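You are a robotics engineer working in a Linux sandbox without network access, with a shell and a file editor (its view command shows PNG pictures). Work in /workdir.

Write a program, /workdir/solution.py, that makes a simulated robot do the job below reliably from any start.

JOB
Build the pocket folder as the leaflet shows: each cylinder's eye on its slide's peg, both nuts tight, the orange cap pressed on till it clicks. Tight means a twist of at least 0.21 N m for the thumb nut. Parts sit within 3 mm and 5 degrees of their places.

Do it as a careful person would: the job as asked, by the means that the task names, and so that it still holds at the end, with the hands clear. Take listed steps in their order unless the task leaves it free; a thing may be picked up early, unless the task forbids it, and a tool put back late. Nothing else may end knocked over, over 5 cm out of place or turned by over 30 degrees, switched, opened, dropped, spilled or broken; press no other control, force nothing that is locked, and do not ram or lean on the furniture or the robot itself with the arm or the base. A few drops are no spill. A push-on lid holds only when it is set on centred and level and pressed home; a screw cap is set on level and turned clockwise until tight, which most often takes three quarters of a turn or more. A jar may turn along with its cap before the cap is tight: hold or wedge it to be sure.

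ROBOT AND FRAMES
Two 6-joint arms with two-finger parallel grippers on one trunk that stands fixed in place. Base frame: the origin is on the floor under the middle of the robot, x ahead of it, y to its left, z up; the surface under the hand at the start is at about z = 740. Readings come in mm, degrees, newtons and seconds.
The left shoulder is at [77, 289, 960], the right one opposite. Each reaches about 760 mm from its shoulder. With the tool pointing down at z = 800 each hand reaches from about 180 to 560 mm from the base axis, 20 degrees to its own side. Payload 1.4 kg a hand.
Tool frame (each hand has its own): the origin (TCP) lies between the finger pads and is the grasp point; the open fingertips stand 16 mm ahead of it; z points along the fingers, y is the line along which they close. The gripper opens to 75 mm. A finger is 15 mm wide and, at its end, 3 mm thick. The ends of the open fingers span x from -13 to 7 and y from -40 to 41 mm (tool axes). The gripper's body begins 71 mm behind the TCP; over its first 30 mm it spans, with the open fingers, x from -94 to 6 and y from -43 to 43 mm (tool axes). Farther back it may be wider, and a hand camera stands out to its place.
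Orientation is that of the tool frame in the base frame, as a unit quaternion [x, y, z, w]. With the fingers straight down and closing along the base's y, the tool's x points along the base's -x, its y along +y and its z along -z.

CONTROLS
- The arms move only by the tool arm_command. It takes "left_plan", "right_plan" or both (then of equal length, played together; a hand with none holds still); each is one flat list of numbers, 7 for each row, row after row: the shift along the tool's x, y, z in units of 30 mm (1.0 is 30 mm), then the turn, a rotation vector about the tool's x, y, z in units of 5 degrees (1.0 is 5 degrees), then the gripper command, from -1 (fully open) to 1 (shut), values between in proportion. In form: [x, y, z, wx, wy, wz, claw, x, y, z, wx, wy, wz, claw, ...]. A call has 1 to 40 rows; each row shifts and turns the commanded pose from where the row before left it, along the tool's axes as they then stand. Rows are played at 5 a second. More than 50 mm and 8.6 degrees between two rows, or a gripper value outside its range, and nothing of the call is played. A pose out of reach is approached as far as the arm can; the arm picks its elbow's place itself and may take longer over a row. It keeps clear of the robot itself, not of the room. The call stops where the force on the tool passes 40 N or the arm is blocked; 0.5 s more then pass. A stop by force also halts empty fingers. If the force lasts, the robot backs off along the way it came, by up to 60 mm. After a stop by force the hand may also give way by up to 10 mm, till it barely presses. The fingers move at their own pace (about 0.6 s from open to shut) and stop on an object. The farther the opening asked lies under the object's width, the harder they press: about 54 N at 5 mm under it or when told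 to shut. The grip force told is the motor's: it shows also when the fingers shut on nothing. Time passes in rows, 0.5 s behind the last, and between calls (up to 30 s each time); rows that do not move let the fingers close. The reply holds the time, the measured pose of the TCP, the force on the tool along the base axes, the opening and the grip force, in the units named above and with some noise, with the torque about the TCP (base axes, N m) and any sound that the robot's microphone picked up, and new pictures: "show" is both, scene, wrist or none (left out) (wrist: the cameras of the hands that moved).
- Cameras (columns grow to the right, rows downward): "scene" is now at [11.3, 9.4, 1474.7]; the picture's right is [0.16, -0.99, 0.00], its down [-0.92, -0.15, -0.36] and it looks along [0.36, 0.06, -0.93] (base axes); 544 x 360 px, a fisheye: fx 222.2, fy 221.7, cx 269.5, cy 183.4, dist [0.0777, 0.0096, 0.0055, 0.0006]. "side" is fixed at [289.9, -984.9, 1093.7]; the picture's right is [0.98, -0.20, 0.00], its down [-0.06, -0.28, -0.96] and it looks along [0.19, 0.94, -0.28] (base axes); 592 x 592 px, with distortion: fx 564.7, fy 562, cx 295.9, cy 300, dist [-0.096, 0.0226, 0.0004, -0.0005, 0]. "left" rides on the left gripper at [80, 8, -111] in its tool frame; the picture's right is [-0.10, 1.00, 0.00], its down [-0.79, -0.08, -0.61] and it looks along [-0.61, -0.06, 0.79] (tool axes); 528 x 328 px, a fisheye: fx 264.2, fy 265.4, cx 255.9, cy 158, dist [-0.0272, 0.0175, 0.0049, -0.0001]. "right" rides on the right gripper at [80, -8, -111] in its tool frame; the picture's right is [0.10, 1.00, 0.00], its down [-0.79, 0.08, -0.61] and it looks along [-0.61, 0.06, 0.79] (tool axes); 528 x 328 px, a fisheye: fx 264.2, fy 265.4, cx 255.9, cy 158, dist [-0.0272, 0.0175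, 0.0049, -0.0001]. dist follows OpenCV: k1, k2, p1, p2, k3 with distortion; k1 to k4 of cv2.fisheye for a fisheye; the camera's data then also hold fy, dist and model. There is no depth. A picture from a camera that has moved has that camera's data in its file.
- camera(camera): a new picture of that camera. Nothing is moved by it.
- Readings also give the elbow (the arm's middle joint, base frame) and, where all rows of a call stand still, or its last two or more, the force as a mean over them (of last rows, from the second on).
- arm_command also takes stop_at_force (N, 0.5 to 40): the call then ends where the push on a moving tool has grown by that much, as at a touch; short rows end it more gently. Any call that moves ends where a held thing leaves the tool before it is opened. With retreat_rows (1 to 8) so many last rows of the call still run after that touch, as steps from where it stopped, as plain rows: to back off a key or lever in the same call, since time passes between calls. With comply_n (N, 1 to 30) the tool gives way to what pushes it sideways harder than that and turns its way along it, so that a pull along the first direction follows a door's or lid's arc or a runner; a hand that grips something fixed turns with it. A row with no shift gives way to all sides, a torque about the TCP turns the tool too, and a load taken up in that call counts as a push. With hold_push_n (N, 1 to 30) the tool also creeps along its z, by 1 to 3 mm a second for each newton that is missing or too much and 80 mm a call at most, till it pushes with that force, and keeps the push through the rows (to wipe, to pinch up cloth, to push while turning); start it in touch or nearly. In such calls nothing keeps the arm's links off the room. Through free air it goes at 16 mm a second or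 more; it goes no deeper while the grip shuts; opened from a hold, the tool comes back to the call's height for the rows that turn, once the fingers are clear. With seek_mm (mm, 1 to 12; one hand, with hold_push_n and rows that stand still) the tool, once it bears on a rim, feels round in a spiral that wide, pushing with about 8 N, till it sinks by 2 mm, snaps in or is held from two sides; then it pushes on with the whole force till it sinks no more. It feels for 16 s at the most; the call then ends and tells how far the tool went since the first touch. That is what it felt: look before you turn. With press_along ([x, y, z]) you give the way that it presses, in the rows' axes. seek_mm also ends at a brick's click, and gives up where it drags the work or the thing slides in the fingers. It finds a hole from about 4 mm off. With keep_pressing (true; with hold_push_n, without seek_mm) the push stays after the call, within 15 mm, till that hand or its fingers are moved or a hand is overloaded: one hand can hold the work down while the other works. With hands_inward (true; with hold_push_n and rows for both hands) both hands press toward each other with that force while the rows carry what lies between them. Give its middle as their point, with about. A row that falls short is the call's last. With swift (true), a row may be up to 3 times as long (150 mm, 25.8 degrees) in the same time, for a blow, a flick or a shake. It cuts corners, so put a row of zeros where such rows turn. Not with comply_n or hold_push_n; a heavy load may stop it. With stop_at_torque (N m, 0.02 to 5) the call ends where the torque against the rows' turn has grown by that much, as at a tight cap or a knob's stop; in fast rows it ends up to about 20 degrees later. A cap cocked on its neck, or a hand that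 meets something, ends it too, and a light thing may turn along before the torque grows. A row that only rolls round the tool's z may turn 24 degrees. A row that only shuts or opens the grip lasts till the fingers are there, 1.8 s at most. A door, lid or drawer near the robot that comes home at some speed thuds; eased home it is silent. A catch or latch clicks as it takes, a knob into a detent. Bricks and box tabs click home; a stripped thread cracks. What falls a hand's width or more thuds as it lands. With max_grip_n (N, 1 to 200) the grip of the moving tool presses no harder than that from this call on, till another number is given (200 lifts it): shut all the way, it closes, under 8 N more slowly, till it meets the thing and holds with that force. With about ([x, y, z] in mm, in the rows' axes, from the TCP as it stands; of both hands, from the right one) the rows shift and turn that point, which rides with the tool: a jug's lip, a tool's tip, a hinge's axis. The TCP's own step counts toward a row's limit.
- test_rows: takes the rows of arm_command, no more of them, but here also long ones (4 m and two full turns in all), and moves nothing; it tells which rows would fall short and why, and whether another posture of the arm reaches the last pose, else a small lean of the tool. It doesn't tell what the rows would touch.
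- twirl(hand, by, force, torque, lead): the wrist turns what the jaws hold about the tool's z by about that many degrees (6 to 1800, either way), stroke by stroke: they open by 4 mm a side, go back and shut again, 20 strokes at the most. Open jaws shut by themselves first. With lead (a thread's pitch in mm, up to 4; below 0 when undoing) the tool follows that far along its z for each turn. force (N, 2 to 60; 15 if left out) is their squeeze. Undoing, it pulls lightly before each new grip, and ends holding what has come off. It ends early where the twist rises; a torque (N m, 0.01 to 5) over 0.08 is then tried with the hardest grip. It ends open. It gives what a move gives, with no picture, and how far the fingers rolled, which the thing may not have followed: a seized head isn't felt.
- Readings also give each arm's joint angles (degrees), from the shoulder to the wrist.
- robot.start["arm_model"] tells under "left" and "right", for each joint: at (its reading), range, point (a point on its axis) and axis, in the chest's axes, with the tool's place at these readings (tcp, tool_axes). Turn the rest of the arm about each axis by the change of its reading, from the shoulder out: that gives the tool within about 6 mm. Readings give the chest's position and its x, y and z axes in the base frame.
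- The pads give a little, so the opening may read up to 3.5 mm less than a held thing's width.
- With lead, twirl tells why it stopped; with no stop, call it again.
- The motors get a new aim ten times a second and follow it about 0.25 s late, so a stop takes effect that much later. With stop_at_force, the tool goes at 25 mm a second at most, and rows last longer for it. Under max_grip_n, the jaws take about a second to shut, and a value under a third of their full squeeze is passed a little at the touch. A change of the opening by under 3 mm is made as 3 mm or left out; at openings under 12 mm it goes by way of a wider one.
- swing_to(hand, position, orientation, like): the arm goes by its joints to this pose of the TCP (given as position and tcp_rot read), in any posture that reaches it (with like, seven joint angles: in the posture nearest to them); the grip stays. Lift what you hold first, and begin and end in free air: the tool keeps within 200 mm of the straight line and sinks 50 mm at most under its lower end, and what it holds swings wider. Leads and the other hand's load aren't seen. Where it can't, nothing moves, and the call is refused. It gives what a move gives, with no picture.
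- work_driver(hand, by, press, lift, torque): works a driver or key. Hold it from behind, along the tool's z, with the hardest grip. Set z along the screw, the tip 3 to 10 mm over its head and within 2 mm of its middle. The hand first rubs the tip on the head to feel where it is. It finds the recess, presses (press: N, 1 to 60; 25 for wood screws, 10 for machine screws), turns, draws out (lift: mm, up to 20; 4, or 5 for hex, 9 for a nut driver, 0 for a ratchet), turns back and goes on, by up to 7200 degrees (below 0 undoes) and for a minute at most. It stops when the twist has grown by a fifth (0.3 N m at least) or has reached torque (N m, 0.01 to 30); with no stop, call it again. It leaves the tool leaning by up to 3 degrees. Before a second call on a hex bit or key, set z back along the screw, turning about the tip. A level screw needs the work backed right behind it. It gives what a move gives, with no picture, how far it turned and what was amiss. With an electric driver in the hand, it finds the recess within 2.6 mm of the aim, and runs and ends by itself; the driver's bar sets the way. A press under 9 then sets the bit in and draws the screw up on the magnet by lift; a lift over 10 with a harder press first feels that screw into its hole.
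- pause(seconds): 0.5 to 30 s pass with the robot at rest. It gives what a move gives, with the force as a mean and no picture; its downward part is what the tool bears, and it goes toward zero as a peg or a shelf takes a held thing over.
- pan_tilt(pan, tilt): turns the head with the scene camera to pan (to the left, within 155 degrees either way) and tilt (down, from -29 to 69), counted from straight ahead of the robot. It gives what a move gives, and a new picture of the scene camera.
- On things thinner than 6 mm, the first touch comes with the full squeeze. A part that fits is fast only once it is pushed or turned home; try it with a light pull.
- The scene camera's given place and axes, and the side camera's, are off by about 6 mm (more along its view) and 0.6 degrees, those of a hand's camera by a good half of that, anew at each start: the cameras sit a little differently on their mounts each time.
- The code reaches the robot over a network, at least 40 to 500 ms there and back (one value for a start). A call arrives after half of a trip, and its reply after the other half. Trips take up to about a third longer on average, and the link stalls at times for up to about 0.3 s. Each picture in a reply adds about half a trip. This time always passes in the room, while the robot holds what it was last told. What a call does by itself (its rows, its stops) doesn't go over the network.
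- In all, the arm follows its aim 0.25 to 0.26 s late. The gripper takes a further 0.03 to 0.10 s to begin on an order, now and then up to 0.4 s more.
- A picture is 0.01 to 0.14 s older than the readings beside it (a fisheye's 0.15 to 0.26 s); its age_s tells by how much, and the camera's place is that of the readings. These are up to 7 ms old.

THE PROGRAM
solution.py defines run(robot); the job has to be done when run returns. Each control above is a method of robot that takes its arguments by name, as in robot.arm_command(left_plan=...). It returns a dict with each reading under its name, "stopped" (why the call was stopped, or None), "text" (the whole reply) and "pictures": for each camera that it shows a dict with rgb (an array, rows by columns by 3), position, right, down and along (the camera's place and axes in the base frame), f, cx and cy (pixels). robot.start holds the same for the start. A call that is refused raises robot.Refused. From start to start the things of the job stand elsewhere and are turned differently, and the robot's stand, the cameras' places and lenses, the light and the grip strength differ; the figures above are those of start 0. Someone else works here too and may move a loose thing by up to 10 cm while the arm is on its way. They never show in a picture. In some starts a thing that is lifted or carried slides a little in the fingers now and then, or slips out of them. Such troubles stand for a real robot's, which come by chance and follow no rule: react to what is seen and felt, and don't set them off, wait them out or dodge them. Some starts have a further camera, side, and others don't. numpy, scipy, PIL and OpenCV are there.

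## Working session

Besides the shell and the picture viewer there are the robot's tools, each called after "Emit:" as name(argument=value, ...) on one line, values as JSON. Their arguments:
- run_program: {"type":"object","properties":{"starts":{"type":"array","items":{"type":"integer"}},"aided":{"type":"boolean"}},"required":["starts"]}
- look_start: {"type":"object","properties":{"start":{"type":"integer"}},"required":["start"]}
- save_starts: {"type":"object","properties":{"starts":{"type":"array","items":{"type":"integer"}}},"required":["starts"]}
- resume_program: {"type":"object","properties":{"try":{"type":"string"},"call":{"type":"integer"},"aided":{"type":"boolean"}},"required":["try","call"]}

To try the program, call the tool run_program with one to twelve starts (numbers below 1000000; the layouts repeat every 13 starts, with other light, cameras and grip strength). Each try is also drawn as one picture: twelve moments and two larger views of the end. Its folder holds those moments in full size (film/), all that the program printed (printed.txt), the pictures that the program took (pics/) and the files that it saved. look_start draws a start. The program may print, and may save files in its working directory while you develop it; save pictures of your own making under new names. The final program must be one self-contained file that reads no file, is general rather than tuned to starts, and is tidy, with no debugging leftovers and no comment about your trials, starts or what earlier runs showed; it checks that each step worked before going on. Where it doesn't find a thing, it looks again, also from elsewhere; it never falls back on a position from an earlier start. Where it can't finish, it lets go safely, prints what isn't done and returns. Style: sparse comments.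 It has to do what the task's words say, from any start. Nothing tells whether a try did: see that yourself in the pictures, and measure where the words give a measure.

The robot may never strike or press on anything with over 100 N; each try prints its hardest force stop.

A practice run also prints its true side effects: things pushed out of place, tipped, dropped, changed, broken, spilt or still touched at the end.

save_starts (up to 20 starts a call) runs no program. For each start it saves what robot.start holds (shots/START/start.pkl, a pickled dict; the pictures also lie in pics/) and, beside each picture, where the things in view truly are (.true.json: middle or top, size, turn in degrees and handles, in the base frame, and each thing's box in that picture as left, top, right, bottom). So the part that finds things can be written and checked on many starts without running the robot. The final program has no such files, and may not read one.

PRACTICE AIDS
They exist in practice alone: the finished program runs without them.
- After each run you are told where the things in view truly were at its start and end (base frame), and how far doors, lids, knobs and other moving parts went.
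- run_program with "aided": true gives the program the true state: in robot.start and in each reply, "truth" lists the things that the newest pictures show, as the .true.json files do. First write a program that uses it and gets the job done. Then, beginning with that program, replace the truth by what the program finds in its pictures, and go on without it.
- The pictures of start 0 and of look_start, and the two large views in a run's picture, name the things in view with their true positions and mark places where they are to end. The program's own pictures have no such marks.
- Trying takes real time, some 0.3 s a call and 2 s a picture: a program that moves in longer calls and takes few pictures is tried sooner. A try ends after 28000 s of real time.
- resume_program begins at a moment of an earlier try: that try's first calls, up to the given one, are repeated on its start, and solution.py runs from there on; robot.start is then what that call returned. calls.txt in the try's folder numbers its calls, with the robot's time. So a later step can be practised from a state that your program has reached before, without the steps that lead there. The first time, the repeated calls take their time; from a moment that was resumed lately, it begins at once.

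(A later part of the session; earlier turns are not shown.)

```bash
cd /workdir && ls -la && ls src dev runs && wc -l src/*.py dev/*.py
```

```text
total 76
drwxr-xr-x  9 agent agent  4096 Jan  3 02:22 .
drwxr-xr-x 22 root  root   4096 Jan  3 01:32 ..
drwxr-xr-x  2 agent agent  4096 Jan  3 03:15 dev
drwxr-xr-x  2 agent agent  4096 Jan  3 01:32 pics
drwxr-xr-x 13 agent agent  4096 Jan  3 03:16 runs
drwxr-xr-x 28 agent agent  4096 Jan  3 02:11 shots
-rw-r--r--  1 agent agent 40512 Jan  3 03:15 solution.py
drwxr-xr-x  2 agent agent  4096 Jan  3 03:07 src
drwxr-xr-x  3 agent agent  4096 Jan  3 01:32 start0
drwxr-xr-x  2 agent agent  4096 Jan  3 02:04 v
dev:
ba.pkl
ba.py
cam0.py
crop.py
e1.py
e2.py
e3.py
e4.py
e5.py
e6.py
f1.py
f2.py
f3.py
k0.py
kin.py
kin_.py
lay.py
lay2.py
lib.py
masks.pkl
mont.py
mov0.py
rec.py
shapes0.py
sv.py
t1.py
t2.py
t3.py
t4.py
t5.py
t6.py
views.pkl
vis0.py

runs:
002_start1
003_start0
004_start0
005_start0
006_start0
008_start0
009_start1
010_start1
011_start0
012_start21
012_start8

src:
a_geo.py
b_shape.py
c_view.py
d_find.py
e_arm.py
f_plan.py
  113 src/a_geo.py
  211 src/b_shape.py
  190 src/c_view.py
   24 src/d_find.py
  181 src/e_arm.py
   96 src/f_plan.py
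   51 dev/ba.py
   21 dev/cam0.py
   12 dev/crop.py
   24 dev/e1.py
   19 dev/e2.py
   27 dev/e3.py
   19 dev/e4.py
   56 dev/e5.py
   17 dev/e6.py
   10 dev/f1.py
   41 dev/f2.py
    8 dev/f3.py
   18 dev/k0.py
   39 dev/kin.py
   31 dev/kin_.py
   15 dev/lay.py
    6 dev/lay2.py
   21 dev/lib.py
   13 dev/mont.py
   37 dev/mov0.py
   22 dev/rec.py
   42 dev/shapes0.py
   14 dev/sv.py
   11 dev/t1.py
   19 dev/t2.py
   41 dev/t3.py
   28 dev/t4.py
    8 dev/t5.py
   23 dev/t6.py
  141 dev/vis0.py
 1649 total
```

```bash
cd /workdir && cat src/a_geo.py src/b_shape.py
```

```text
"""Builds the pocket folder: template, slides, cylinders, sleeves, bar, nuts and cap.

Lengths are in mm, angles in degrees; a pose is a 4 x 4 matrix in the base frame.
"""
import cv2
import numpy as np
from scipy.linalg import block_diag
from scipy.spatial import ConvexHull
from scipy.spatial.transform import Rotation

TABLE, DECK = 740.0, 752.0
UP = np.array([0.0, 0.0, 1.0])
SIDE = {"left": 1.0, "right": -1.0}
LOW = np.array([-148.0, -88, 14, -88, 2, -118])
HIGH = np.array([173.0, 118, 175, 88, 178, 118])
FLIP = np.diag([-1.0, 1, -1, 1])
norm = np.linalg.norm
inv = np.linalg.inv


class Trouble(Exception):
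    pass


# ---------------------------------------------------------------- geometry

def turn(axis, degrees):
    a = np.radians(np.asarray(degrees, float))
    i, j = (axis + 1) % 3, (axis + 2) % 3
    T = np.zeros(a.shape + (4, 4))
    T[..., axis, axis] = T[..., 3, 3] = 1
    T[..., i, i] = T[..., j, j] = np.cos(a)
    T[..., j, i] = np.sin(a)
    T[..., i, j] = -T[..., j, i]
    return T


def shift(x=0.0, y=0.0, z=0.0):
    T = np.tile(np.eye(4), np.broadcast(x, y, z).shape + (1, 1))
    T[..., 0, 3], T[..., 1, 3], T[..., 2, 3] = x, y, z
    return T


def planar(x, y, z, yaw):
    return shift(x, y, z) @ turn(2, yaw)


def twist(v):
    v = np.asarray(v, float)
    T = shift(v[..., 0], v[..., 1], v[..., 2])
    T[..., :3, :3] = Rotation.from_rotvec(np.radians(v[..., 3:])).as_matrix()
    return T


def untwist(T):
    return np.concatenate([T[..., :3, 3], np.degrees(Rotation.from_matrix(T[..., :3, :3]).as_rotvec())], -1)


def carry(T, P):
    return P @ np.swapaxes(T[..., :3, :3], -1, -2) + T[..., None, :3, 3]


def unit(v):
    return v / (norm(v, axis=-1, keepdims=True) + 1e-12)


def bearing(v):
    return np.degrees(np.arctan2(v[..., 1], v[..., 0]))


def wrap(degrees):
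    return (degrees + 180) % 360 - 180


def tilt(T):
    return np.degrees(np.arccos(np.clip(T[..., 2, 2], -1, 1)))


def pointing(heading, lean, roll=0.0):
    return turn(2, heading) @ turn(1, -np.asarray(lean, float)) @ turn(2, roll) @ FLIP


def links(s, q):
    """Frames of the shoulder, the elbow, the fourth joint, the wrist and the tool."""
    q = np.moveaxis(q, -1, 0)
    shoulder = planar(60, 300 * s, 960, -s * q[0]) @ shift(20) @ turn(1, q[1])
    elbow = shoulder @ shift(z=264) @ turn(1, q[2] - 90)
    fourth = elbow @ shift(245, 0, 60) @ turn(1, q[3] - 90)
    wrist = fourth @ shift(z=-74) @ turn(0, s * (q[4] - 90))
    return shoulder, elbow, fourth, wrist, wrist @ turn(2, s * q[5]) @ FLIP @ shift(44, 0, 166.3)


def forward(s, q):
    return links(s, q)[4]


def inverse(s, T):
    """Joint angles for a tool pose; out of reach, the elbow's angle falls under its limit."""
    w = (T @ [-44, 0, -166.3, 1])[..., :3] - [60, 300 * s, 960]
    azimuth = bearing(w)
    A = turn(2, -azimuth) @ T @ FLIP
    pitch = np.arctan2(A[..., 0, 2], A[..., 2, 2])
    r = np.hypot(w[..., 0], w[..., 1]) - 20 + 74 * np.sin(pitch)
    z = w[..., 2] + 74 * np.cos(pitch)
    a, b = 264.0, np.hypot(245, 60)
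    bend = np.arccos(np.clip((r * r + z * z - a * a - b * b) / (2 * a * b), -1, 1))
    q2 = np.arctan2(r, z) - np.arctan2(b * np.sin(bend), a + b * np.cos(bend))
    q3 = bend + np.arctan2(60, 245) - np.maximum(np.hypot(r, z) - a - b, 0) / 30
    q5 = np.pi / 2 - s * np.arcsin(np.clip(A[..., 1, 2], -1, 1))
    q6 = s * np.arctan2(A[..., 1, 0], A[..., 1, 1])
    return np.degrees(np.stack([-s * np.radians(azimuth), q2, q3, pitch + np.pi - q2 - q3, q5, q6], -1))


# ---------------------------------------------------------------- shapes

class Shape:
    """Convex solids, with points along their edges for fitting and for clearance."""

    def __init__(self, step=3.0):
        self.step = step
        self.edges, self.rounds, self.planes, self.corners, self.paints, self.cloud = [], [], [], [], [], []

    def along(self, a, b, step):
        count = max(1, int(norm(b - a) / step))
        return a + (np.arange(count)[:, None] + 0.5) / count * (b - a)

    def edge(self, points, tangent, face, other):
        self.edges.append(np.hstack(np.broadcast_arrays(points, tangent, face, other)))

    def solid(self, corners, paint="", sharp=True):
        hull = ConvexHull(np.array(corners, float))
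        self.planes.append(np.unique(hull.equations.round(4) + 0.0, axis=0))
        self.corners.append(hull.points)
        self.paints.append(paint)
        self.cloud.append(hull.points)
        for i, neighbours in enumerate(hull.neighbors):
            for j in neighbours[neighbours > i]:
                face, other = hull.equations[[i, j], :3]
                if face @ other < 0.999:
                    a, b = hull.points[np.intersect1d(hull.simplices[i], hull.simplices[j])]
                    self.cloud.append(self.along(a, b, 2 * self.step))
                    if sharp and norm(b - a) > 4:
                        self.edge(self.along(a, b, self.step * (1 + norm(b - a) / 120)), unit(b - a), face, other)

    def prism(self, outline, z0, z1, paint="", at=np.eye(4), sharp=True):
        self.solid(carry(at, np.array([(x, y, z) for x, y in outline for z in (z0, z1)], float)), paint, sharp)

    def box(self, x0, x1, y0, y1, z0, z1, paint="", at=np.eye(4), sharp=True):
        self.prism([(x0, y0), (x1, y0), (x1, y1), (x0, y1)], z0, z1, paint, at, sharp)

    def ring(self, x, y, r, z, up=1, hole=False):
        a = np.linspace(0, 2 * np.pi, max(10, int(8 * r / self.step)), endpoint=False)
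        out = np.c_[np.cos(a), np.sin(a), 0 * a]
        self.edge(out * r + [x, y, z], np.cross(UP, out), UP * up, UP * up if hole else out)

    def tube(self, a, b, r, paint=""):
        a, b = np.array(a, float), np.array(b, float)
        axis = unit(b - a)
        self.rounds.append(np.hstack(np.broadcast_arrays(self.along(a, b, 0.7 * self.step), axis, np.full(3, float(r)))))
        across = np.cross(axis, [0, 1, 0])
        w = np.arange(12) * np.pi / 6
        rim = r * (np.outer(np.cos(w), across) + np.outer(np.sin(w), np.cross(axis, across)))
        self.solid(np.vstack([a + rim, b + rim]), paint, False)

    def pillar(self, x, y, r, z0, z1, paint=""):
        self.tube((x, y, z0), (x, y, z1), r, paint)
        self.ring(x, y, r, z1)
        self.ring(x, y, r, z0, -1)

    def bore(self, x, y, r, z0, z1):
        self.ring(x, y, r, z1, 1, True)
        self.ring(x, y, r, z0, -1, True)

    def finish(self):
        self.edges = np.vstack(self.edges + [np.zeros((0, 12))])
        self.rounds = np.vstack(self.rounds + [np.zeros((0, 9))])
        self.cloud = np.vstack(self.cloud)
        most = max(map(len, self.planes))
        self.planes = np.array([np.resize(p, (most, 4)) for p in self.planes])
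        self.centres = np.array([c.mean(0) for c in self.corners])
        self.radii = np.array([norm(c - c.mean(0), axis=1).max() for c in self.corners])
        self.middle = (self.cloud.min(0) + self.cloud.max(0)) / 2
        self.radius = norm(self.cloud - self.middle, axis=1).max()
        return self

    def contour(self, eye):
        """Points and tangents of the edges that face the eye."""
        to_eye = eye - self.edges[:, :3]
        front = np.maximum((to_eye * self.edges[:, 6:9]).sum(1), (to_eye * self.edges[:, 9:]).sum(1)) > 0
        centre, axis, r = self.rounds[:, :3], self.rounds[:, 3:6], self.rounds[:, 6:7]
        v = eye - centre
        v -= axis * (v * axis).sum(1, keepdims=True)
        k = np.minimum(r / (norm(v, axis=1, keepdims=True) + 1e-9), 1)
        aside = np.cross(axis, unit(v)) * np.sqrt(1 - k * k)
        points = [self.edges[front, :3], centre + r * (k * unit(v) + aside), centre + r * (k * unit(v) - aside)]
        return np.vstack(points), np.vstack([self.edges[front, 3:6], axis, axis])

    def hides(self, eye, points, grow):
        ray, to = unit(points - eye), self.centres - eye
        p, s = np.nonzero((to * to).sum(1) - np.maximum(ray @ to.T, 0) ** 2 < (self.radii + 2) ** 2)
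        slope = np.einsum("nfk,nk->nf", self.planes[s, :, :3], points[p] - eye)
        t = (grow - self.planes @ np.r_[eye, 1])[s] / np.where(np.abs(slope) < 1e-9, 1e-9, slope)
        enter, leave = np.where(slope <= -1e-9, t, -1e9).max(1), np.where(slope > -1e-9, t, 1e9).min(1)
        return np.isin(np.arange(len(points)), p[(enter < leave) & (enter < 1) & (leave > 0)])

    def distance(self, points, far):
        points = points[norm(points - self.middle, axis=1) < self.radius + far]
        p, s = np.nonzero(norm(points[:, None] - self.centres, axis=2) < self.radii + far)
        heights = np.einsum("nfk,nk->nf", self.planes[s, :, :3], points[p]) + self.planes[s, :, 3]
        return heights.max(1).min(initial=far)


POSTS = [planar(-56.8, 162.1, 0, 90), planar(-56.8, -162.1, 0, -90),
         planar(102.5, 74.6, 0, 25.8), planar(102.5, -74.6, 0, -25.8)]
STUDS = [(-2.7, 98.05), (-2.7, -98.05)]
KNOB = (-104.7, -135.1)
CYLINDER_HOLE, CYLINDER_EYE, SLIDE_PEG = 24.5, -29.5, 17.9


def make_shapes():
    names = "plate", "leaflet", "template", "long slide", "short slide", "cylinder", "sleeve", "bar", "nut", "cap"
    shapes = {name: Shape(8.0 if name == "leaflet" else 3.0) for name in names}
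    s = shapes["plate"]
    s.box(-130.7, 130.7, -184.7, 184.7, -12, 0)
    label = np.array([[-120.9, 80.4, 0], [-104, 80.4, 0], [-104, 155.7, 0], [-120.9, 155.7, 0]])
    for a, b in zip(label, np.roll(label, 1, 0)):
        s.edge(s.along(a, b, 4), unit(b - a), UP, UP)
    for k, (x, y) in zip((1, -1), STUDS):
        s.pillar(117.8, 170 * k, 5, 0, 3.4)
        s.pillar(-117.8, 170 * k, 5, 0, 3.4)
        s.pillar(-87.7, 38 * k, 3.8, 0, 8.3)
        s.pillar(x, y, 2.85, 0, 44)
    for post in POSTS:
        s.pillar(*post[:2, 3], 2.9, 0, 19.4)
        s.box(-79.5, -47.9, 12, 16.7, 0, 5.6, at=post)
        s.box(-79.5, -47.9, -16.7, -12, 0, 5.6, at=post)
    s.pillar(*KNOB, 5.7, 0, 9.5)
    shapes["leaflet"].solid([(x, y, z) for y in (-210, 210) for x, z in ((0, 0), (185, 265), (193, 0))])
    s = shapes["template"]
    s.prism([(-61.9, -68.8), (61.9, -68.8), (61.9, 38.4), (0, 68.8), (-61.9, 38.4)], 0, 2.7, "white")
    s.box(-7.5, 7.5, -40.4, 50.4, 2.7, 20, "black")
    s.bore(38, -46, 4.6, 0, 2.7)
    s.bore(-38, -46, 4.6, 0, 2.7)
    for name, half in ("long slide", 48), ("short slide", 26.9):
        s = shapes[name]
        s.box(-26.5, -8.4, -half, half, 0, 3.2, "brass")
        s.box(-15.9, 26.4, -10.75, 10.75, 0, 13.3, "brass")
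        s.pillar(SLIDE_PEG, 0, 2.6, 13.3, 24.2)
    s = shapes["cylinder"]
    s.box(-3.3, 36.4, -14.8, 14.8, 0, 25.5, "blue")
    s.bore(CYLINDER_HOLE, 0, 3.55, 0, 25.5)
    s.pillar(7.4, 0, 4.1, 25.5, 33.7)
    s.pillar(CYLINDER_EYE, 0, 7.2, 14.7, 22.7)
    s.bore(CYLINDER_EYE, 0, 3.45, 14.7, 22.7)
    s.tube((CYLINDER_EYE + 7.2, 0, 19), (-3.3, 0, 19), 2.1)
    s = shapes["bar"]
    s.box(-111.9, 111.9, -11.9, 11.9, 0, 9.4, "red")
    s.bore(98.05, 0, 3.7, 0, 9.4)
    s.bore(-98.05, 0, 3.7, 0, 9.4)
    for name, r, height, paint in ("sleeve", 9, 21.4, "white"), ("nut", 13.6, 14.75, "black"):
        shapes[name].pillar(0, 0, r, 0, height, paint)
        shapes[name].bore(0, 0, 3.2, 0, height)
    shapes["cap"].pillar(0, 0, 9.8, 0, 22, "orange")
    return {name: s.finish() for name, s in shapes.items()}


SHAPES = make_shapes()
HANDS = {}
# A finger's sections from its tip back: z, least x, inner y, outer y.
FINGER = [(16, -3, 0, 2.8), (-10.9, -30, 0.9, 7.5), (-42, -66, 3, 20.5), (-50, -95, 3, 22), (-68, -95, 3, 22)]


def hand_shape(side, opening):
    key = side, round(opening)
    if key not in HANDS:
        s = Shape(2.5)
        for k in 1, -1:
            for pair in zip(FINGER, FINGER[1:]):
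                s.solid([(x, k * (key[1] / 2 + y), z) for z, least, *ys in pair for x in (least, 7) for y in ys], "finger", False)
        s.step = 5.0
        s.box(-95, 7, -43, 43, -85, -66, "body", sharp=False)
        s.box(-95, -16, -28, 28, -190, -85, sharp=False)
        s.box(-16, 80, 8 * side - 5, 8 * side + 5, -124, -113, sharp=False)
        s.step = 2.5
        s.box(-12, 12, -13, 13, -24, 0, at=shift(80, 8 * side, -110.4) @ turn(1, -37.8), sharp=False)
        HANDS[key] = s.finish()
    return HANDS[key]


def finger_outline(opening):
    """The edges of the fingers that the hand's own camera sees against the room."""
    s = Shape(2.0)
    s.box(-1, 1, -1, 1, -200, -198, sharp=False)
    line = np.array([(-44, 2.6, -23.5), (-29, 0.95, -10), (-3, -0.15, 16), (7, 0.25, 16), (7, 2.8, 16), (7, 7.5, -10.9), (7, 20.5, -42)])
    for k in 1, -1:
        points = (line + [0, opening / 2, 0]) * [1, k, 1]
            s.edge(s.along(a, b, s.step), unit(b - a), -UP, -UP)
    return s.finish()


class Thing:
    def __init__(self, kind, pose, shape=None):
        self.kind, self.pose, self.shape = kind, pose, shape or SHAPES[kind]
        self.seat = None

    @property
    def middle(self):
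        return (self.pose @ np.r_[self.shape.middle, 1])[:3]

    def at(self, pose):
        return Thing(self.kind, pose, self.shape)


def clearance(thing, others, far=12.0):
    least = far
    for other in others:
        if norm(thing.middle - other.middle) < thing.shape.radius + other.shape.radius + least:
            T = inv(other.pose) @ thing.pose
            least = other.shape.distance(carry(T, thing.shape.cloud), least)
            least = thing.shape.distance(carry(inv(T), other.shape.cloud), least)
    return least
```

```bash
cd /workdir && cat src/c_view.py src/d_find.py
```

```text
# ---------------------------------------------------------------- pictures

class View:
    """A fisheye picture. pose is the best estimate of the camera's place."""

    def __init__(self, picture):
        self.data, self.rgb = picture, picture["rgb"]
        u, _, v = np.linalg.svd(np.array([picture["right"], picture["down"], picture["along"]]).T)
        self.pose = shift(*picture["position"])
        self.pose[:3, :3] = u @ v
        self.soft = cv2.GaussianBlur(self.rgb.astype(np.float32), (0, 0), 0.6)
        self.tones = self.soft @ np.array([[0.3, 0.59, 0.11], [0.6, -0.6, 0], [-0.2, -0.3, 0.5]], np.float32).T
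        self.free = np.ones(self.rgb.shape[:2], bool)
        self.focal = np.array([picture["f"], picture["fy"]])
        self.centre = np.array([picture["cx"], picture["cy"]])
        self.chamfers = None

    def bend(self, angle):
        return angle * np.polyval(list(self.data["dist"])[::-1] + [1], angle * angle)

    def project(self, P):
        r = np.hypot(P[..., :1], P[..., 1:2]) + 1e-9
        return P[..., :2] / r * self.bend(np.arctan2(r, P[..., 2:])) * self.focal + self.centre

    def pixels(self, points):
        return self.project(carry(inv(self.pose), points))

    def rays(self, uv):
        d = (uv - self.centre) / self.focal
        angles = np.linspace(0, 1.7, 400)
        angle = np.interp(norm(d, axis=-1, keepdims=True), self.bend(angles), angles)
        return np.concatenate([unit(d) * np.sin(angle), np.cos(angle)], -1) @ self.pose[:3, :3].T

    def ground(self, uv, z):
        ray, eye = self.rays(uv), self.pose[:3, 3]
        return eye + ray * (z - eye[2]) / np.minimum(ray[..., 2:], -1e-3)

    def shows(self, uv):
        height, width = self.free.shape
        u, v = np.moveaxis(np.round(uv).astype(int), -1, 0)
        inside = (u > 2) & (u < width - 3) & (v > 2) & (v < height - 3)
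        return inside & self.free[np.clip(v, 0, height - 1), np.clip(u, 0, width - 1)]

    def silhouette(self, thing, paints=None):
        mask = np.zeros(self.free.shape, np.uint8)
        for corners, paint in zip(thing.shape.corners, thing.shape.paints):
            if paints is None or paint in paints:
                steps = np.linspace(0, 1, 5)[:, None, None, None] if len(corners) < 12 else np.zeros((1, 1, 1, 1))
                P = carry(inv(self.pose) @ thing.pose, (corners + steps * (corners[:, None] - corners)).reshape(-1, 3))
                P = P[P[:, 2] > -0.1 * norm(P, axis=1)]
                if len(P) > 2:
                    cv2.fillConvexPoly(mask, cv2.convexHull(np.round(self.project(P) * 8).astype(np.int32)), 1, shift=3)
        return mask > 0

    def outline(self, thing, others):
        """The thing's visible edge points: own frame, pixels, normals, weights and pixel gradients."""
        T = inv(self.pose) @ thing.pose
        eye = inv(T)[:3, 3]
        P, tangent = thing.shape.contour(eye)
        keep = np.flatnonzero(self.shows(self.project(carry(T, P))))
        keep = keep[~thing.shape.hides(eye, P[keep], -0.15)]
        for other in others:
            if other is not thing and len(keep):
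                A = inv(other.pose) @ thing.pose
                keep = keep[~other.shape.hides(carry(A, eye[None])[0], carry(A, P[keep]), -0.3)]
        P, tangent = P[keep], tangent[keep]
        uv = self.project(carry(T, P))
        slopes = np.stack([self.project(carry(T, P + 0.1 * e)) - uv for e in np.eye(3)], -1) * 10
        run = np.einsum("pij,pj->pi", slopes, tangent)
        return P, uv, unit(run[:, ::-1] * [1, -1]), np.minimum(norm(run, axis=1), 1.3), slopes

    def search(self, uv, normal, reach):
        """Offset along each normal of the likeliest edge, and how clear it is."""
        steps = np.arange(-reach - 1, reach + 1.01, 0.5)
        profile = 0
        for aside in -0.8, 0, 0.8:
            Q = (uv + aside * normal[:, ::-1] * [1, -1])[:, None] + normal[:, None] * steps[:, None]
            profile = profile + cv2.remap(self.tones, Q.astype(np.float32), None, cv2.INTER_CUBIC, None, cv2.BORDER_REPLICATE) / 3
        g = norm(profile[:, 2:] - profile[:, :-2], axis=2)
        before, here, after = g[:, :-2], g[:, 1:-1], g[:, 2:]
        peak = (here >= before) & (here > after) & (here > 3)
        offset = peak * (steps[2:-2] + 0.25 * (before - after) / np.minimum(before - 2 * here + after, -1e-6))
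        score = peak * np.minimum(here, 25) * np.exp(-1.1 * (offset / reach) ** 2)
        best = np.arange(len(uv)), score.argmax(1)
        return offset[best], np.minimum(here[best] / 12, 1) * peak[best]

    def chamfer(self):
        if self.chamfers is None:
            gx, gy = cv2.Sobel(self.tones, cv2.CV_32F, 1, 0) / 8, cv2.Sobel(self.tones, cv2.CV_32F, 0, 1) / 8
            a, b, c = (gx * gx).sum(2), (gx * gy).sum(2), (gy * gy).sum(2)
            angle, size = np.arctan2(2 * b, a - c) / 2, 10 * np.sqrt(a + c)
            edges = cv2.Canny((size * np.cos(angle)).astype(np.int16), (size * np.sin(angle)).astype(np.int16), 30, 50, L2gradient=True)
            gaps = [(edges == 0) | (np.abs(np.sin(angle - k * np.pi / 8)) > 0.36) for k in range(8)]
            self.chamfers = np.array([cv2.distanceTransform(g.astype(np.uint8), cv2.DIST_L2, 3) for g in gaps])
        return self.chamfers


def motion_slopes(P, slopes):
    """Pixel shift of each point for a twist of its frame."""
    return np.concatenate([slopes, np.radians(np.cross(P[:, None], slopes))], -1)


def anneal(view, uv, normal, weight, J, cov, rng, count=500):
    """Random search for the twist that lays an outline on the picture's edges."""
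    pick = rng.permutation(len(uv))[:300]
    uv, normal, weight = uv[pick], normal[pick], weight[pick]
    root = np.linalg.cholesky(cov + 1e-9 * np.eye(6))
    J = J[pick] @ root
    spread = np.sqrt((J * J).sum((1, 2)).mean())
    if spread < 1.5:
        return np.zeros(6)
    chamfers = np.where(view.free, view.chamfer(), -1)
    chamfers[:, [0, -1]] = chamfers[:, :, [0, -1]] = -1
    height, width = view.free.shape
    way = np.round(bearing(normal) / 22.5).astype(int) % 8
    Z = rng.normal(size=(3 * count, 6)) * rng.uniform(0, 1.5, (3 * count, 1))
    for level in range(9):
        Q = uv + 0.5 + (Z @ J.reshape(-1, 6).T).reshape(len(Z), -1, 2)
        d = chamfers[way, np.clip(Q[..., 1], 0, height - 1).astype(int), np.clip(Q[..., 0], 0, width - 1).astype(int)]
        misses = np.where(d < 0, 0.6, np.minimum(d / max(min(spread / 2, 10) * 0.75 ** level, 2.5), 1))
        best = Z[np.argsort(misses @ weight / weight.sum() + 0.004 * (Z * Z).sum(1))[:count // 20]]
        scatter = 0.3 * np.cov(best.T) + np.eye(6) * (0.25 * 0.7 ** level) ** 2
        Z = np.vstack([best, best[rng.integers(len(best), size=count)] + rng.multivariate_normal(np.zeros(6), scatter, count)])
    return root @ best[0]


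def frame_change(T):
    """Takes a twist in the frame T to the same motion in the frame that T is given in."""
    R = T[:3, :3]
    return np.block([[R, np.radians(np.cross(T[:3, 3], R.T).T)], [np.zeros((3, 3)), R]])


def sigmas(*values):
    return np.diag(np.square(np.array(values, float)))


def fit(view, camera_cov, fixed, loose, others=(), held=None):
    """Moves the camera and the loose things (thing: covariance) till their outlines meet the picture.

    The held thing rides with the camera. Returns the covariances and each thing's edge support.
    """
    rng = np.random.default_rng(0)
    things = list(fixed) + list(loose)
    scene = things + [t for t in others if t not in things]
    start = [view.pose] + [inv(view.pose) @ t.pose if t is held else t.pose for t in loose]
    prior = inv(block_diag(camera_cov, *loose.values()) + 1e-8 * np.eye(6 * len(start)))
    x = np.zeros((len(start), 6))

    def trace(chosen):
        view.pose = start[0] @ twist(x[0])
        for k, t in enumerate(loose, 1):
            t.pose = (view.pose if t is held else np.eye(4)) @ start[k] @ twist(x[k])
        rows = []
        for t in chosen:
            P, uv, normal, weight, slopes = view.outline(t, scene)
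            own, J = motion_slopes(P, slopes), np.zeros((len(P), 2, len(x), 6))
            if t is not held:
                J[:, :, 0] = -own @ frame_change(inv(t.pose) @ view.pose)
            if t in loose:
                J[:, :, 1 + list(loose).index(t)] = own
            rows.append((uv, normal, weight, J, np.full(len(P), things.index(t))))
        return [np.concatenate(column) for column in zip(*rows)]

    if fixed:
        for share in 1, 0.1:
            uv, normal, weight, J, _ = trace(fixed)
            if weight.sum() > 40:
                x[0] += anneal(view, uv, normal, weight, J[:, :, 0], camera_cov * share, rng)
    for k, t in enumerate(loose, 1):
        uv, normal, weight, J, _ = trace([t])
        if weight.sum() > 6:
            x[k] += anneal(view, uv, normal, weight, J[:, :, k], loose[t], rng, 250)
    for reach in 4, 3, 2, 2:
        uv, normal, weight, J, owner = trace(things)
        if len(uv) == 0:
            return inv(prior), {t: (0.0, 0.0) for t in things}
        A = np.einsum("pi,pij->pj", normal, J.reshape(len(J), 2, -1))
        offset, clear = view.search(uv, normal, reach)
        step = np.zeros(x.size)
        for _ in range(5):
            w = 2 * clear * weight / (1 + (3 * (offset - A @ step) / reach) ** 2)
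            information = A.T @ (A * w[:, None]) + prior
            step = np.linalg.solve(information, A.T @ (w * offset) - prior @ x.ravel())
        x += step.reshape(-1, 6)
    trace(things[:1])
    good = weight * (clear > 0) * (np.abs(offset - A @ step) < 1)
    seen = [weight[owner == k].sum() for k in range(len(things))]
    return inv(information), {t: (good[owner == k].sum() / (seen[k] + 2), seen[k]) for k, t in enumerate(things)}


# ---------------------------------------------------------------- finding things

def overhead(view, xs, ys, z):
    uv = view.pixels(np.stack(np.broadcast_arrays(xs[:, None], ys[None], z), -1).astype(float))
    return cv2.remap(view.soft, uv.astype(np.float32), None, cv2.INTER_LINEAR), view.shows(uv)


def find_plate(view):
    xs, ys = np.arange(200, 900, 4.0), np.arange(-700, 700, 4.0)
    colours, shown = overhead(view, xs, ys, DECK)
    ratio = (colours + 1) / np.median(colours[shown], axis=0)
    bluish = (ratio[..., 2] > 1.12 * ratio[..., 1]) & (ratio[..., 0] < 1.08) & (ratio[..., 2] > 0.5) & (ratio[..., 0] > 0.35)
    u, v = np.mgrid[-60:61, -60:61] * 4.0
    best = 0, None
    for yaw in range(-45, 46, 3):
        a, b = np.abs(carry(turn(2, -yaw), np.stack([u, v, 0 * u], -1))[..., :2]).transpose(2, 0, 1)
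        inner, outer = (a < 131) & (b < 185), (a < 151) & (b < 205)
        score = cv2.filter2D((bluish & shown).astype(np.float32), -1, (2.0 * inner - outer) / inner.sum())
        i, j = np.unravel_index(score.argmax(), score.shape)
        if score[i, j] > best[0]:
            best = score[i, j], planar(xs[i], ys[j], DECK, yaw)
    return Thing("plate", best[1]) if best[0] > 0.5 else None
```

```bash
cd /workdir && cat src/e_arm.py src/f_plan.py
```

```text
# ---------------------------------------------------------------- arms

class Arm:
    """One arm: its readings, a filter for where it truly is, and moves that allow for friction."""

    # Filter state: joint offsets, sag, backlash, local joint error, base error, tool error, local shift.
    SPREAD = np.r_[[2.5] * 6, 0, 0.1, 0.15, 0.7, 0.7, 0, [0.3] * 6, [0.2] * 6,
                   12, 12, 10, 0.5, 0.5, 0, 0.7, 0.7, 0.7, 0.3, 0.3, 0.3, [0.5] * 3]
    LOCAL = np.r_[18:24, 36:39]
    BACK_OFF = np.array([1.5, 2.5, 3, 3.5, 3.5, 4.5])

    def __init__(self, robot, name):
        self.robot, self.name, self.side = robot, name, SIDE[name]
        self.x, self.cov = np.zeros(39), sigmas(*self.SPREAD)
        self.slack, self.lag = np.zeros(6), np.array([0.3, 0.7, 0.8, 0.9, 1.1, 1.3]) * [[-1], [1]]
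        self.q, self.grip, self.mount, self.held = None, -1.0, None, None
        self.read(robot.start)
        self.aim = self.q

    def read(self, reply):
        self.reply = reply
        self.reading = shift(*reply[self.name + "_position"])
        self.reading[:3, :3] = Rotation.from_quat(reply[self.name + "_tcp_rot"]).as_matrix()
        self.opening = reply[self.name + "_grip_width"]
        q = np.delete(reply[self.name + "_joint angles"], 2)
        errors = untwist(inv(self.reading) @ forward(self.side, q + np.vstack([np.zeros(6), np.eye(6) * 0.01])))
        errors /= [0.08, 0.08, 0.08, 0.04, 0.04, 0.04]
        J = (errors[1:] - errors[0]).T / 0.01
        q = q - np.linalg.solve(J.T @ J + np.eye(6) / 0.035 ** 2, J.T @ errors[0])
        if self.q is not None:
            keep = np.ones(39)
            keep[self.LOCAL] = np.exp(-(norm(q - self.q) + 0.1) / 40)
            self.x = self.x * keep
            self.cov = self.cov * np.outer(keep, keep) + np.diag((1 - keep ** 2) * self.SPREAD ** 2)
        self.q = q

    def load(self, q):
        """Torques of the arm's own weight, in N m."""
        shoulder, elbow, fourth, wrist, tool = links(self.side, q)
        at = [T[..., :3, 3] for T in (shoulder, elbow, fourth, wrist)] + [(tool @ [-44, 0, -96, 1])[..., :3]]
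        masses = [(1.5, (at[0] + at[1]) / 2), (1.0, (at[1] + at[2]) / 2), (0.45, at[2]), (0.4, at[3]), (0.7, at[4])]
        torques = np.zeros(np.shape(q))
        axes = [shoulder[..., :3, 1]] * 3 + [wrist[..., :3, 0] * self.side]
        for j, (axis, first) in enumerate(zip(axes, (0, 1, 3, 4))):
            torques[..., j + 1] = sum(m * (np.cross(c - at[j], -UP) * axis).sum(-1) for m, c in masses[first:]) * 0.00981
        return torques

    def errors(self, q, slack, x):
        base = shift(60, 300 * self.side, 960)
        joints = x[..., :6] + x[..., 6:12] * self.load(q) + x[..., 12:18] * slack + x[..., 18:24]
        return joints, shift(*x[..., 36:].T) @ base @ twist(x[..., 24:30]) @ inv(base), twist(x[..., 30:36])

    def place_of(self, q, slack, x=None):
        joints, base, tool = self.errors(q, slack, self.x if x is None else x)
        return base @ forward(self.side, q + joints) @ tool

    @property
    def pose(self):
        return self.place_of(self.q, self.slack)

    def joints_for(self, T, slack=0):
        _, base, tool = self.errors(self.q, slack, self.x)
        q = true = inverse(self.side, inv(base) @ T @ inv(tool))
        for _ in range(2):
            q = true - self.errors(q, slack, self.x)[0]
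        return q

    def camera_slopes(self):
        cameras = self.place_of(self.q, self.slack, self.x + np.vstack([np.zeros(39), np.eye(39) * 0.01])) @ self.mount
        return cameras[0], untwist(inv(cameras[0]) @ cameras[1:]).T / 0.01

    def learn(self, camera, camera_cov):
        """Takes over what a picture told about the camera's place."""
        for final in False, False, True:
            guess, H = self.camera_slopes()
            gain = self.cov @ H.T @ inv(H @ self.cov @ H.T + 1e-8 * np.eye(6))
            self.x = self.x + gain @ untwist(inv(guess) @ camera)
            if final:
                self.cov = self.cov - gain @ (H @ self.cov @ H.T - camera_cov) @ gain.T
                self.cov = (self.cov + self.cov.T) / 2

    def swing(self, T):
        """Goes by the joints to a pose, which also makes the commanded pose known."""
        aim = self.joints_for(T)
        goal = forward(self.side, aim)
        before = self.q
        self.read(self.robot.swing_to(hand=self.name, position=goal[:3, 3].tolist(), like=np.insert(aim, 2, 0).tolist(),
                                      orientation=Rotation.from_matrix(goal[:3, :3]).as_quat().tolist()))
        self.aim, self.slack = aim, np.clip((self.q - before) / 2, -1, 1)

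    def call(self, control, **options):
        self.read(getattr(self.robot, control)(**options))
        return self.reply

    def play(self, aims, pace=1.0, still=1, **options):
        """Commands the joints along straight pieces through the given aims."""
        path = [self.aim]
        for aim in np.clip(aims, LOW + [1, 1, 3, 1, 1, 1], HIGH - 1):
            step = untwist(inv(forward(self.side, path[-1])) @ forward(self.side, aim))
            count = max(norm(step[:3]) / 32, norm(step[3:]) / 6, np.abs(aim - path[-1]).max() / 8) / pace
            path += list(np.linspace(path[-1], aim, int(count) + 2)[1:])
        path = np.array(path + [path[-1]] * still)
        poses = forward(self.side, path)
        steps = untwist(inv(poses[:-1]) @ poses[1:]) / [30, 30, 30, 5, 5, 5]
        rows = np.c_[steps, np.full(len(steps), self.grip)]
        model = self.q
        for aim in path:
            moved = np.clip(model, aim - self.lag[1], aim - self.lag[0]) - model
            model, self.slack = model + moved, np.clip(self.slack + moved * 3, -1, 1)
        for first in range(0, len(rows), 40):
            reply = self.call("arm_command", **{self.name + "_plan": rows[first:first + 40].ravel().tolist()}, **options)
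            if reply["stopped"] or "out of reach" in reply["text"]:
                self.aim = self.q
                raise Trouble("the %s arm fell short: %s" % (self.name, reply["stopped"] or "out of reach"))
        self.aim = path[-1]

    def note_lag(self, way, moved):
        for j in np.flatnonzero(moved):
            k = int(way[j] > 0)
            self.lag[k, j] += 0.6 * (np.clip(self.aim[j] - self.q[j], -2.5, 2.5) - self.lag[k, j])

    def aim_for(self, q, way):
        return q + np.where(way > 0, self.lag[1], self.lag[0])

    def move(self, T, via=(), pace=1.0):
        """Goes to a pose in straight lines of the joints."""
        change = self.joints_for(T) - (via[-1] if len(via) else self.q)
        way = np.where(np.abs(change) > 0.2, np.sign(change), np.sign(self.aim - self.q))
        self.play(list(via) + [self.aim_for(self.joints_for(T, way), way)], pace, 2)

    def glide(self, T, pace=0.4):
        """Goes to a pose with the tool in a straight line."""
        start = self.pose
        count = int(norm(T[:3, 3] - start[:3, 3]) / 10) + 1
        poses = start @ twist(untwist(inv(start) @ T) * np.arange(1, count + 1)[:, None] / count)
        path = np.vstack([self.q, self.joints_for(poses, self.slack)])
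        lags = np.where(np.diff(path, axis=0) > 0, self.lag[1], self.lag[0])
        moving = np.abs(path[1:] - self.q) > 0.25
        self.play(path[1:] + np.where(moving, lags, self.aim - self.q), pace)

    def arrive(self, T, direction=-UP):
        """Backs every joint off and comes to the pose along a direction, so that friction and backlash repeat."""
        along = self.joints_for(shift(*direction * 10) @ T) - self.joints_for(T)
        way = np.where(np.abs(along) > 0.05, np.sign(along), 1.0)
        aim = self.aim_for(self.joints_for(T, way), way)
        back = way * np.maximum(2.5 * np.abs(along), self.BACK_OFF)
        self.play([aim - back, aim - back, aim - 0.5 * back, aim - 0.15 * back, aim], still=1)
        self.note_lag(way, way)

    def advance(self, T):
        """Carries on to a nearby pose without turning any joint round."""
        self.play([self.aim + self.joints_for(T, self.slack) - self.q], 0.2)

    def open(self, opening):
        self.grip = float(np.clip(1 - opening / 37.5, -1, 1))
        self.play([self.aim], still=1)

    def shut(self, force=200):
        self.grip = 1.0
        self.play([self.aim], still=2, max_grip_n=force)

    def look(self, scene, fixed, loose):
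        view = View(self.robot.camera(camera=self.name)["pictures"][self.name])
        if self.mount is None:
            fingers = Thing("fingers", self.reading, finger_outline(self.opening))
            fit(view, sigmas(2, 2, 4.5, 0.3, 0.3, 0.3), [fingers], {})
            self.mount = inv(self.reading) @ view.pose
        view.pose, H = self.camera_slopes()
        hand = Thing("hand", self.pose, hand_shape(self.side, self.opening + 1))
        view.free = cv2.dilate(view.silhouette(hand, ("finger", "body")).astype(np.uint8), np.ones((5, 5))) == 0
        view.guess = view.pose
        if self.held:
            self.held.pose = self.pose @ self.hold
        cov, support = fit(view, H @ self.cov @ H.T, fixed, loose, scene, self.held)
        view.cov, view.support = cov, support
        self.learn(view.pose, cov[:6, :6])
        if self.held:
            self.hold = inv(self.pose) @ self.held.pose
        return view


# ---------------------------------------------------------------- grasps and routes

ALL_ROUND = tuple(range(0, 360, 10))
# Where to pinch: x, y, height of the fingertips' lowest corner, headings, width, cost.
SITES = {
    "template": [(0, y, 6, (90, 270), 15, abs(y + 5) / 15) for y in (-20, -5, 10)],
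    "slide": [(x, 0, 7.5, (0, 180), 21.5, abs(x) / 15) for x in (-4, 6)] + [(5.25, 0, 5.5, (90, 270), 42.3, 0)],
    "cylinder": [(x, 0, z, (0, 180), 29.6, abs(x - 16) / 20 + z / 30) for x in (6, 16, 26) for z in (8, 16)],
    "sleeve": [(0, 0, z, ALL_ROUND, 18, z / 30) for z in (7, 13)],
    "bar": [(x, 0, 2, (0, 180), 23.8, abs(x) / 15) for x in (-30, -15, 0, 15, 30)],
    "nut": [(0, 0, z, ALL_ROUND, 27.2, z / 30) for z in (3.5, 7)],
    "cap": [(0, 0, z, ALL_ROUND, 19.6, z / 30) for z in (7, 13)],
}
PAD = np.array([2.0, 0, 11])
LEANS = np.arange(-15, 56, 5.0)


def robot_body():
    s = Shape(20.0)
    s.box(-100, 162, -600, 600, 700, 850, sharp=False)
    for y in 300, -300:
        s.tube((60, y, 850), (60, y, 1010), 72)
    return Thing("robot", np.eye(4), s.finish())


BODY = robot_body()


def pinch(x, y, low, heading, lean):
    drop = 5 * np.cos(np.radians(lean)) + 5 * np.abs(np.sin(np.radians(lean)))
    return shift(x, y, low + drop) @ pointing(heading, lean) @ shift(*-PAD)


def grasps(kind):
    """Tool poses in the part's frame, with their widths and costs."""
    rows = np.array([(x, y, low, heading, lean, width, cost + (lean / 30) ** 2)
                     for x, y, low, headings, width, cost in SITES[kind.split()[-1]] for heading in headings for lean in LEANS])
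    return pinch(*rows.T[:5]), rows[:, 5], rows[:, 6]


def strain(q):
    """The cost of a posture; infinite where the joints have no room left to correct."""
    room = np.minimum(q - LOW, np.minimum(HIGH, [180, 180, 156, 180, 180, 180]) - q)
    return np.where(room.min(-1) < 6, np.inf, (np.maximum(1 - room / 25, 0) ** 2).sum(-1) * 2)


def reach_cost(arm, poses, rise=25):
    return np.maximum(strain(arm.joints_for(poses)), strain(arm.joints_for(shift(z=rise) @ poses)))


def hand_room(arm, pose, opening, obstacles, rises=(0,), far=12.0):
    hand = Thing("hand", pose, hand_shape(arm.side, opening))
    if carry(pose, hand.shape.cloud)[:, 2].min() < TABLE + 1:
        return 0.0
    return min(clearance(hand.at(shift(z=rise) @ pose), obstacles + [BODY], far) for rise in rises)


def room_cost(arm, pose, opening, obstacles, least):
    room = hand_room(arm, pose, opening, obstacles, (0, 12, 25))
    return np.inf if room < least else 4 / room


def cheapest(costs, extra):
    """The index with the least sum of a known cost and one that is dear to work out."""
    best = np.inf, None
    for i in np.argsort(costs, axis=None):
        if costs.flat[i] >= best[0]:
            break
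        index = np.unravel_index(i, costs.shape)
        best = min(best, (costs.flat[i] + extra(*index), index), key=lambda pair: pair[0])
    return best


def route(arm, goal, obstacles):
    """Joint waypoints to the goal, raised at the shoulder as far as the hand and its load need."""
    start, end = arm.q, arm.joints_for(goal)
    hand = Thing("hand", None, hand_shape(arm.side, arm.opening))
    loads = [(hand, np.eye(4))] + ([(arm.held, arm.hold)] if arm.held else [])

    def room(q):
        T = arm.place_of(q, 0)
        bodies = [t.at(T @ offset) for t, offset in loads]
        return min(min(clearance(b, obstacles + [BODY], 20.0), carry(b.pose, b.shape.cloud)[:, 2].min() - TABLE) for b in bodies)

    rooms = room(start), room(end)
    for lift, fold in (0, 0), (3, 0), (6, 0), (10, 0), (15, 0), (22, 0), (25, 15), (35, 30):
        change = np.array([0, -lift, fold, 0, 0, 0])
        path = [start, start + change, end + change, end] if lift else [start, end]
        samples = np.vstack([np.linspace(a, b, int(np.abs(b - a).max() / 2) + 2) for a, b in zip(path, path[1:])])
        places = arm.place_of(samples, 0)[:, :3, 3]
        needs = np.minimum(14, np.minimum(rooms[0] + norm(places - places[0], axis=1) / 8, rooms[1] + norm(places - places[-1], axis=1) / 8) - 3)
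        if all(room(q) > need for q, need in zip(samples, needs)):
            return path[1:-1]
    raise Trouble("no free way for the %s arm" % arm.name)
```

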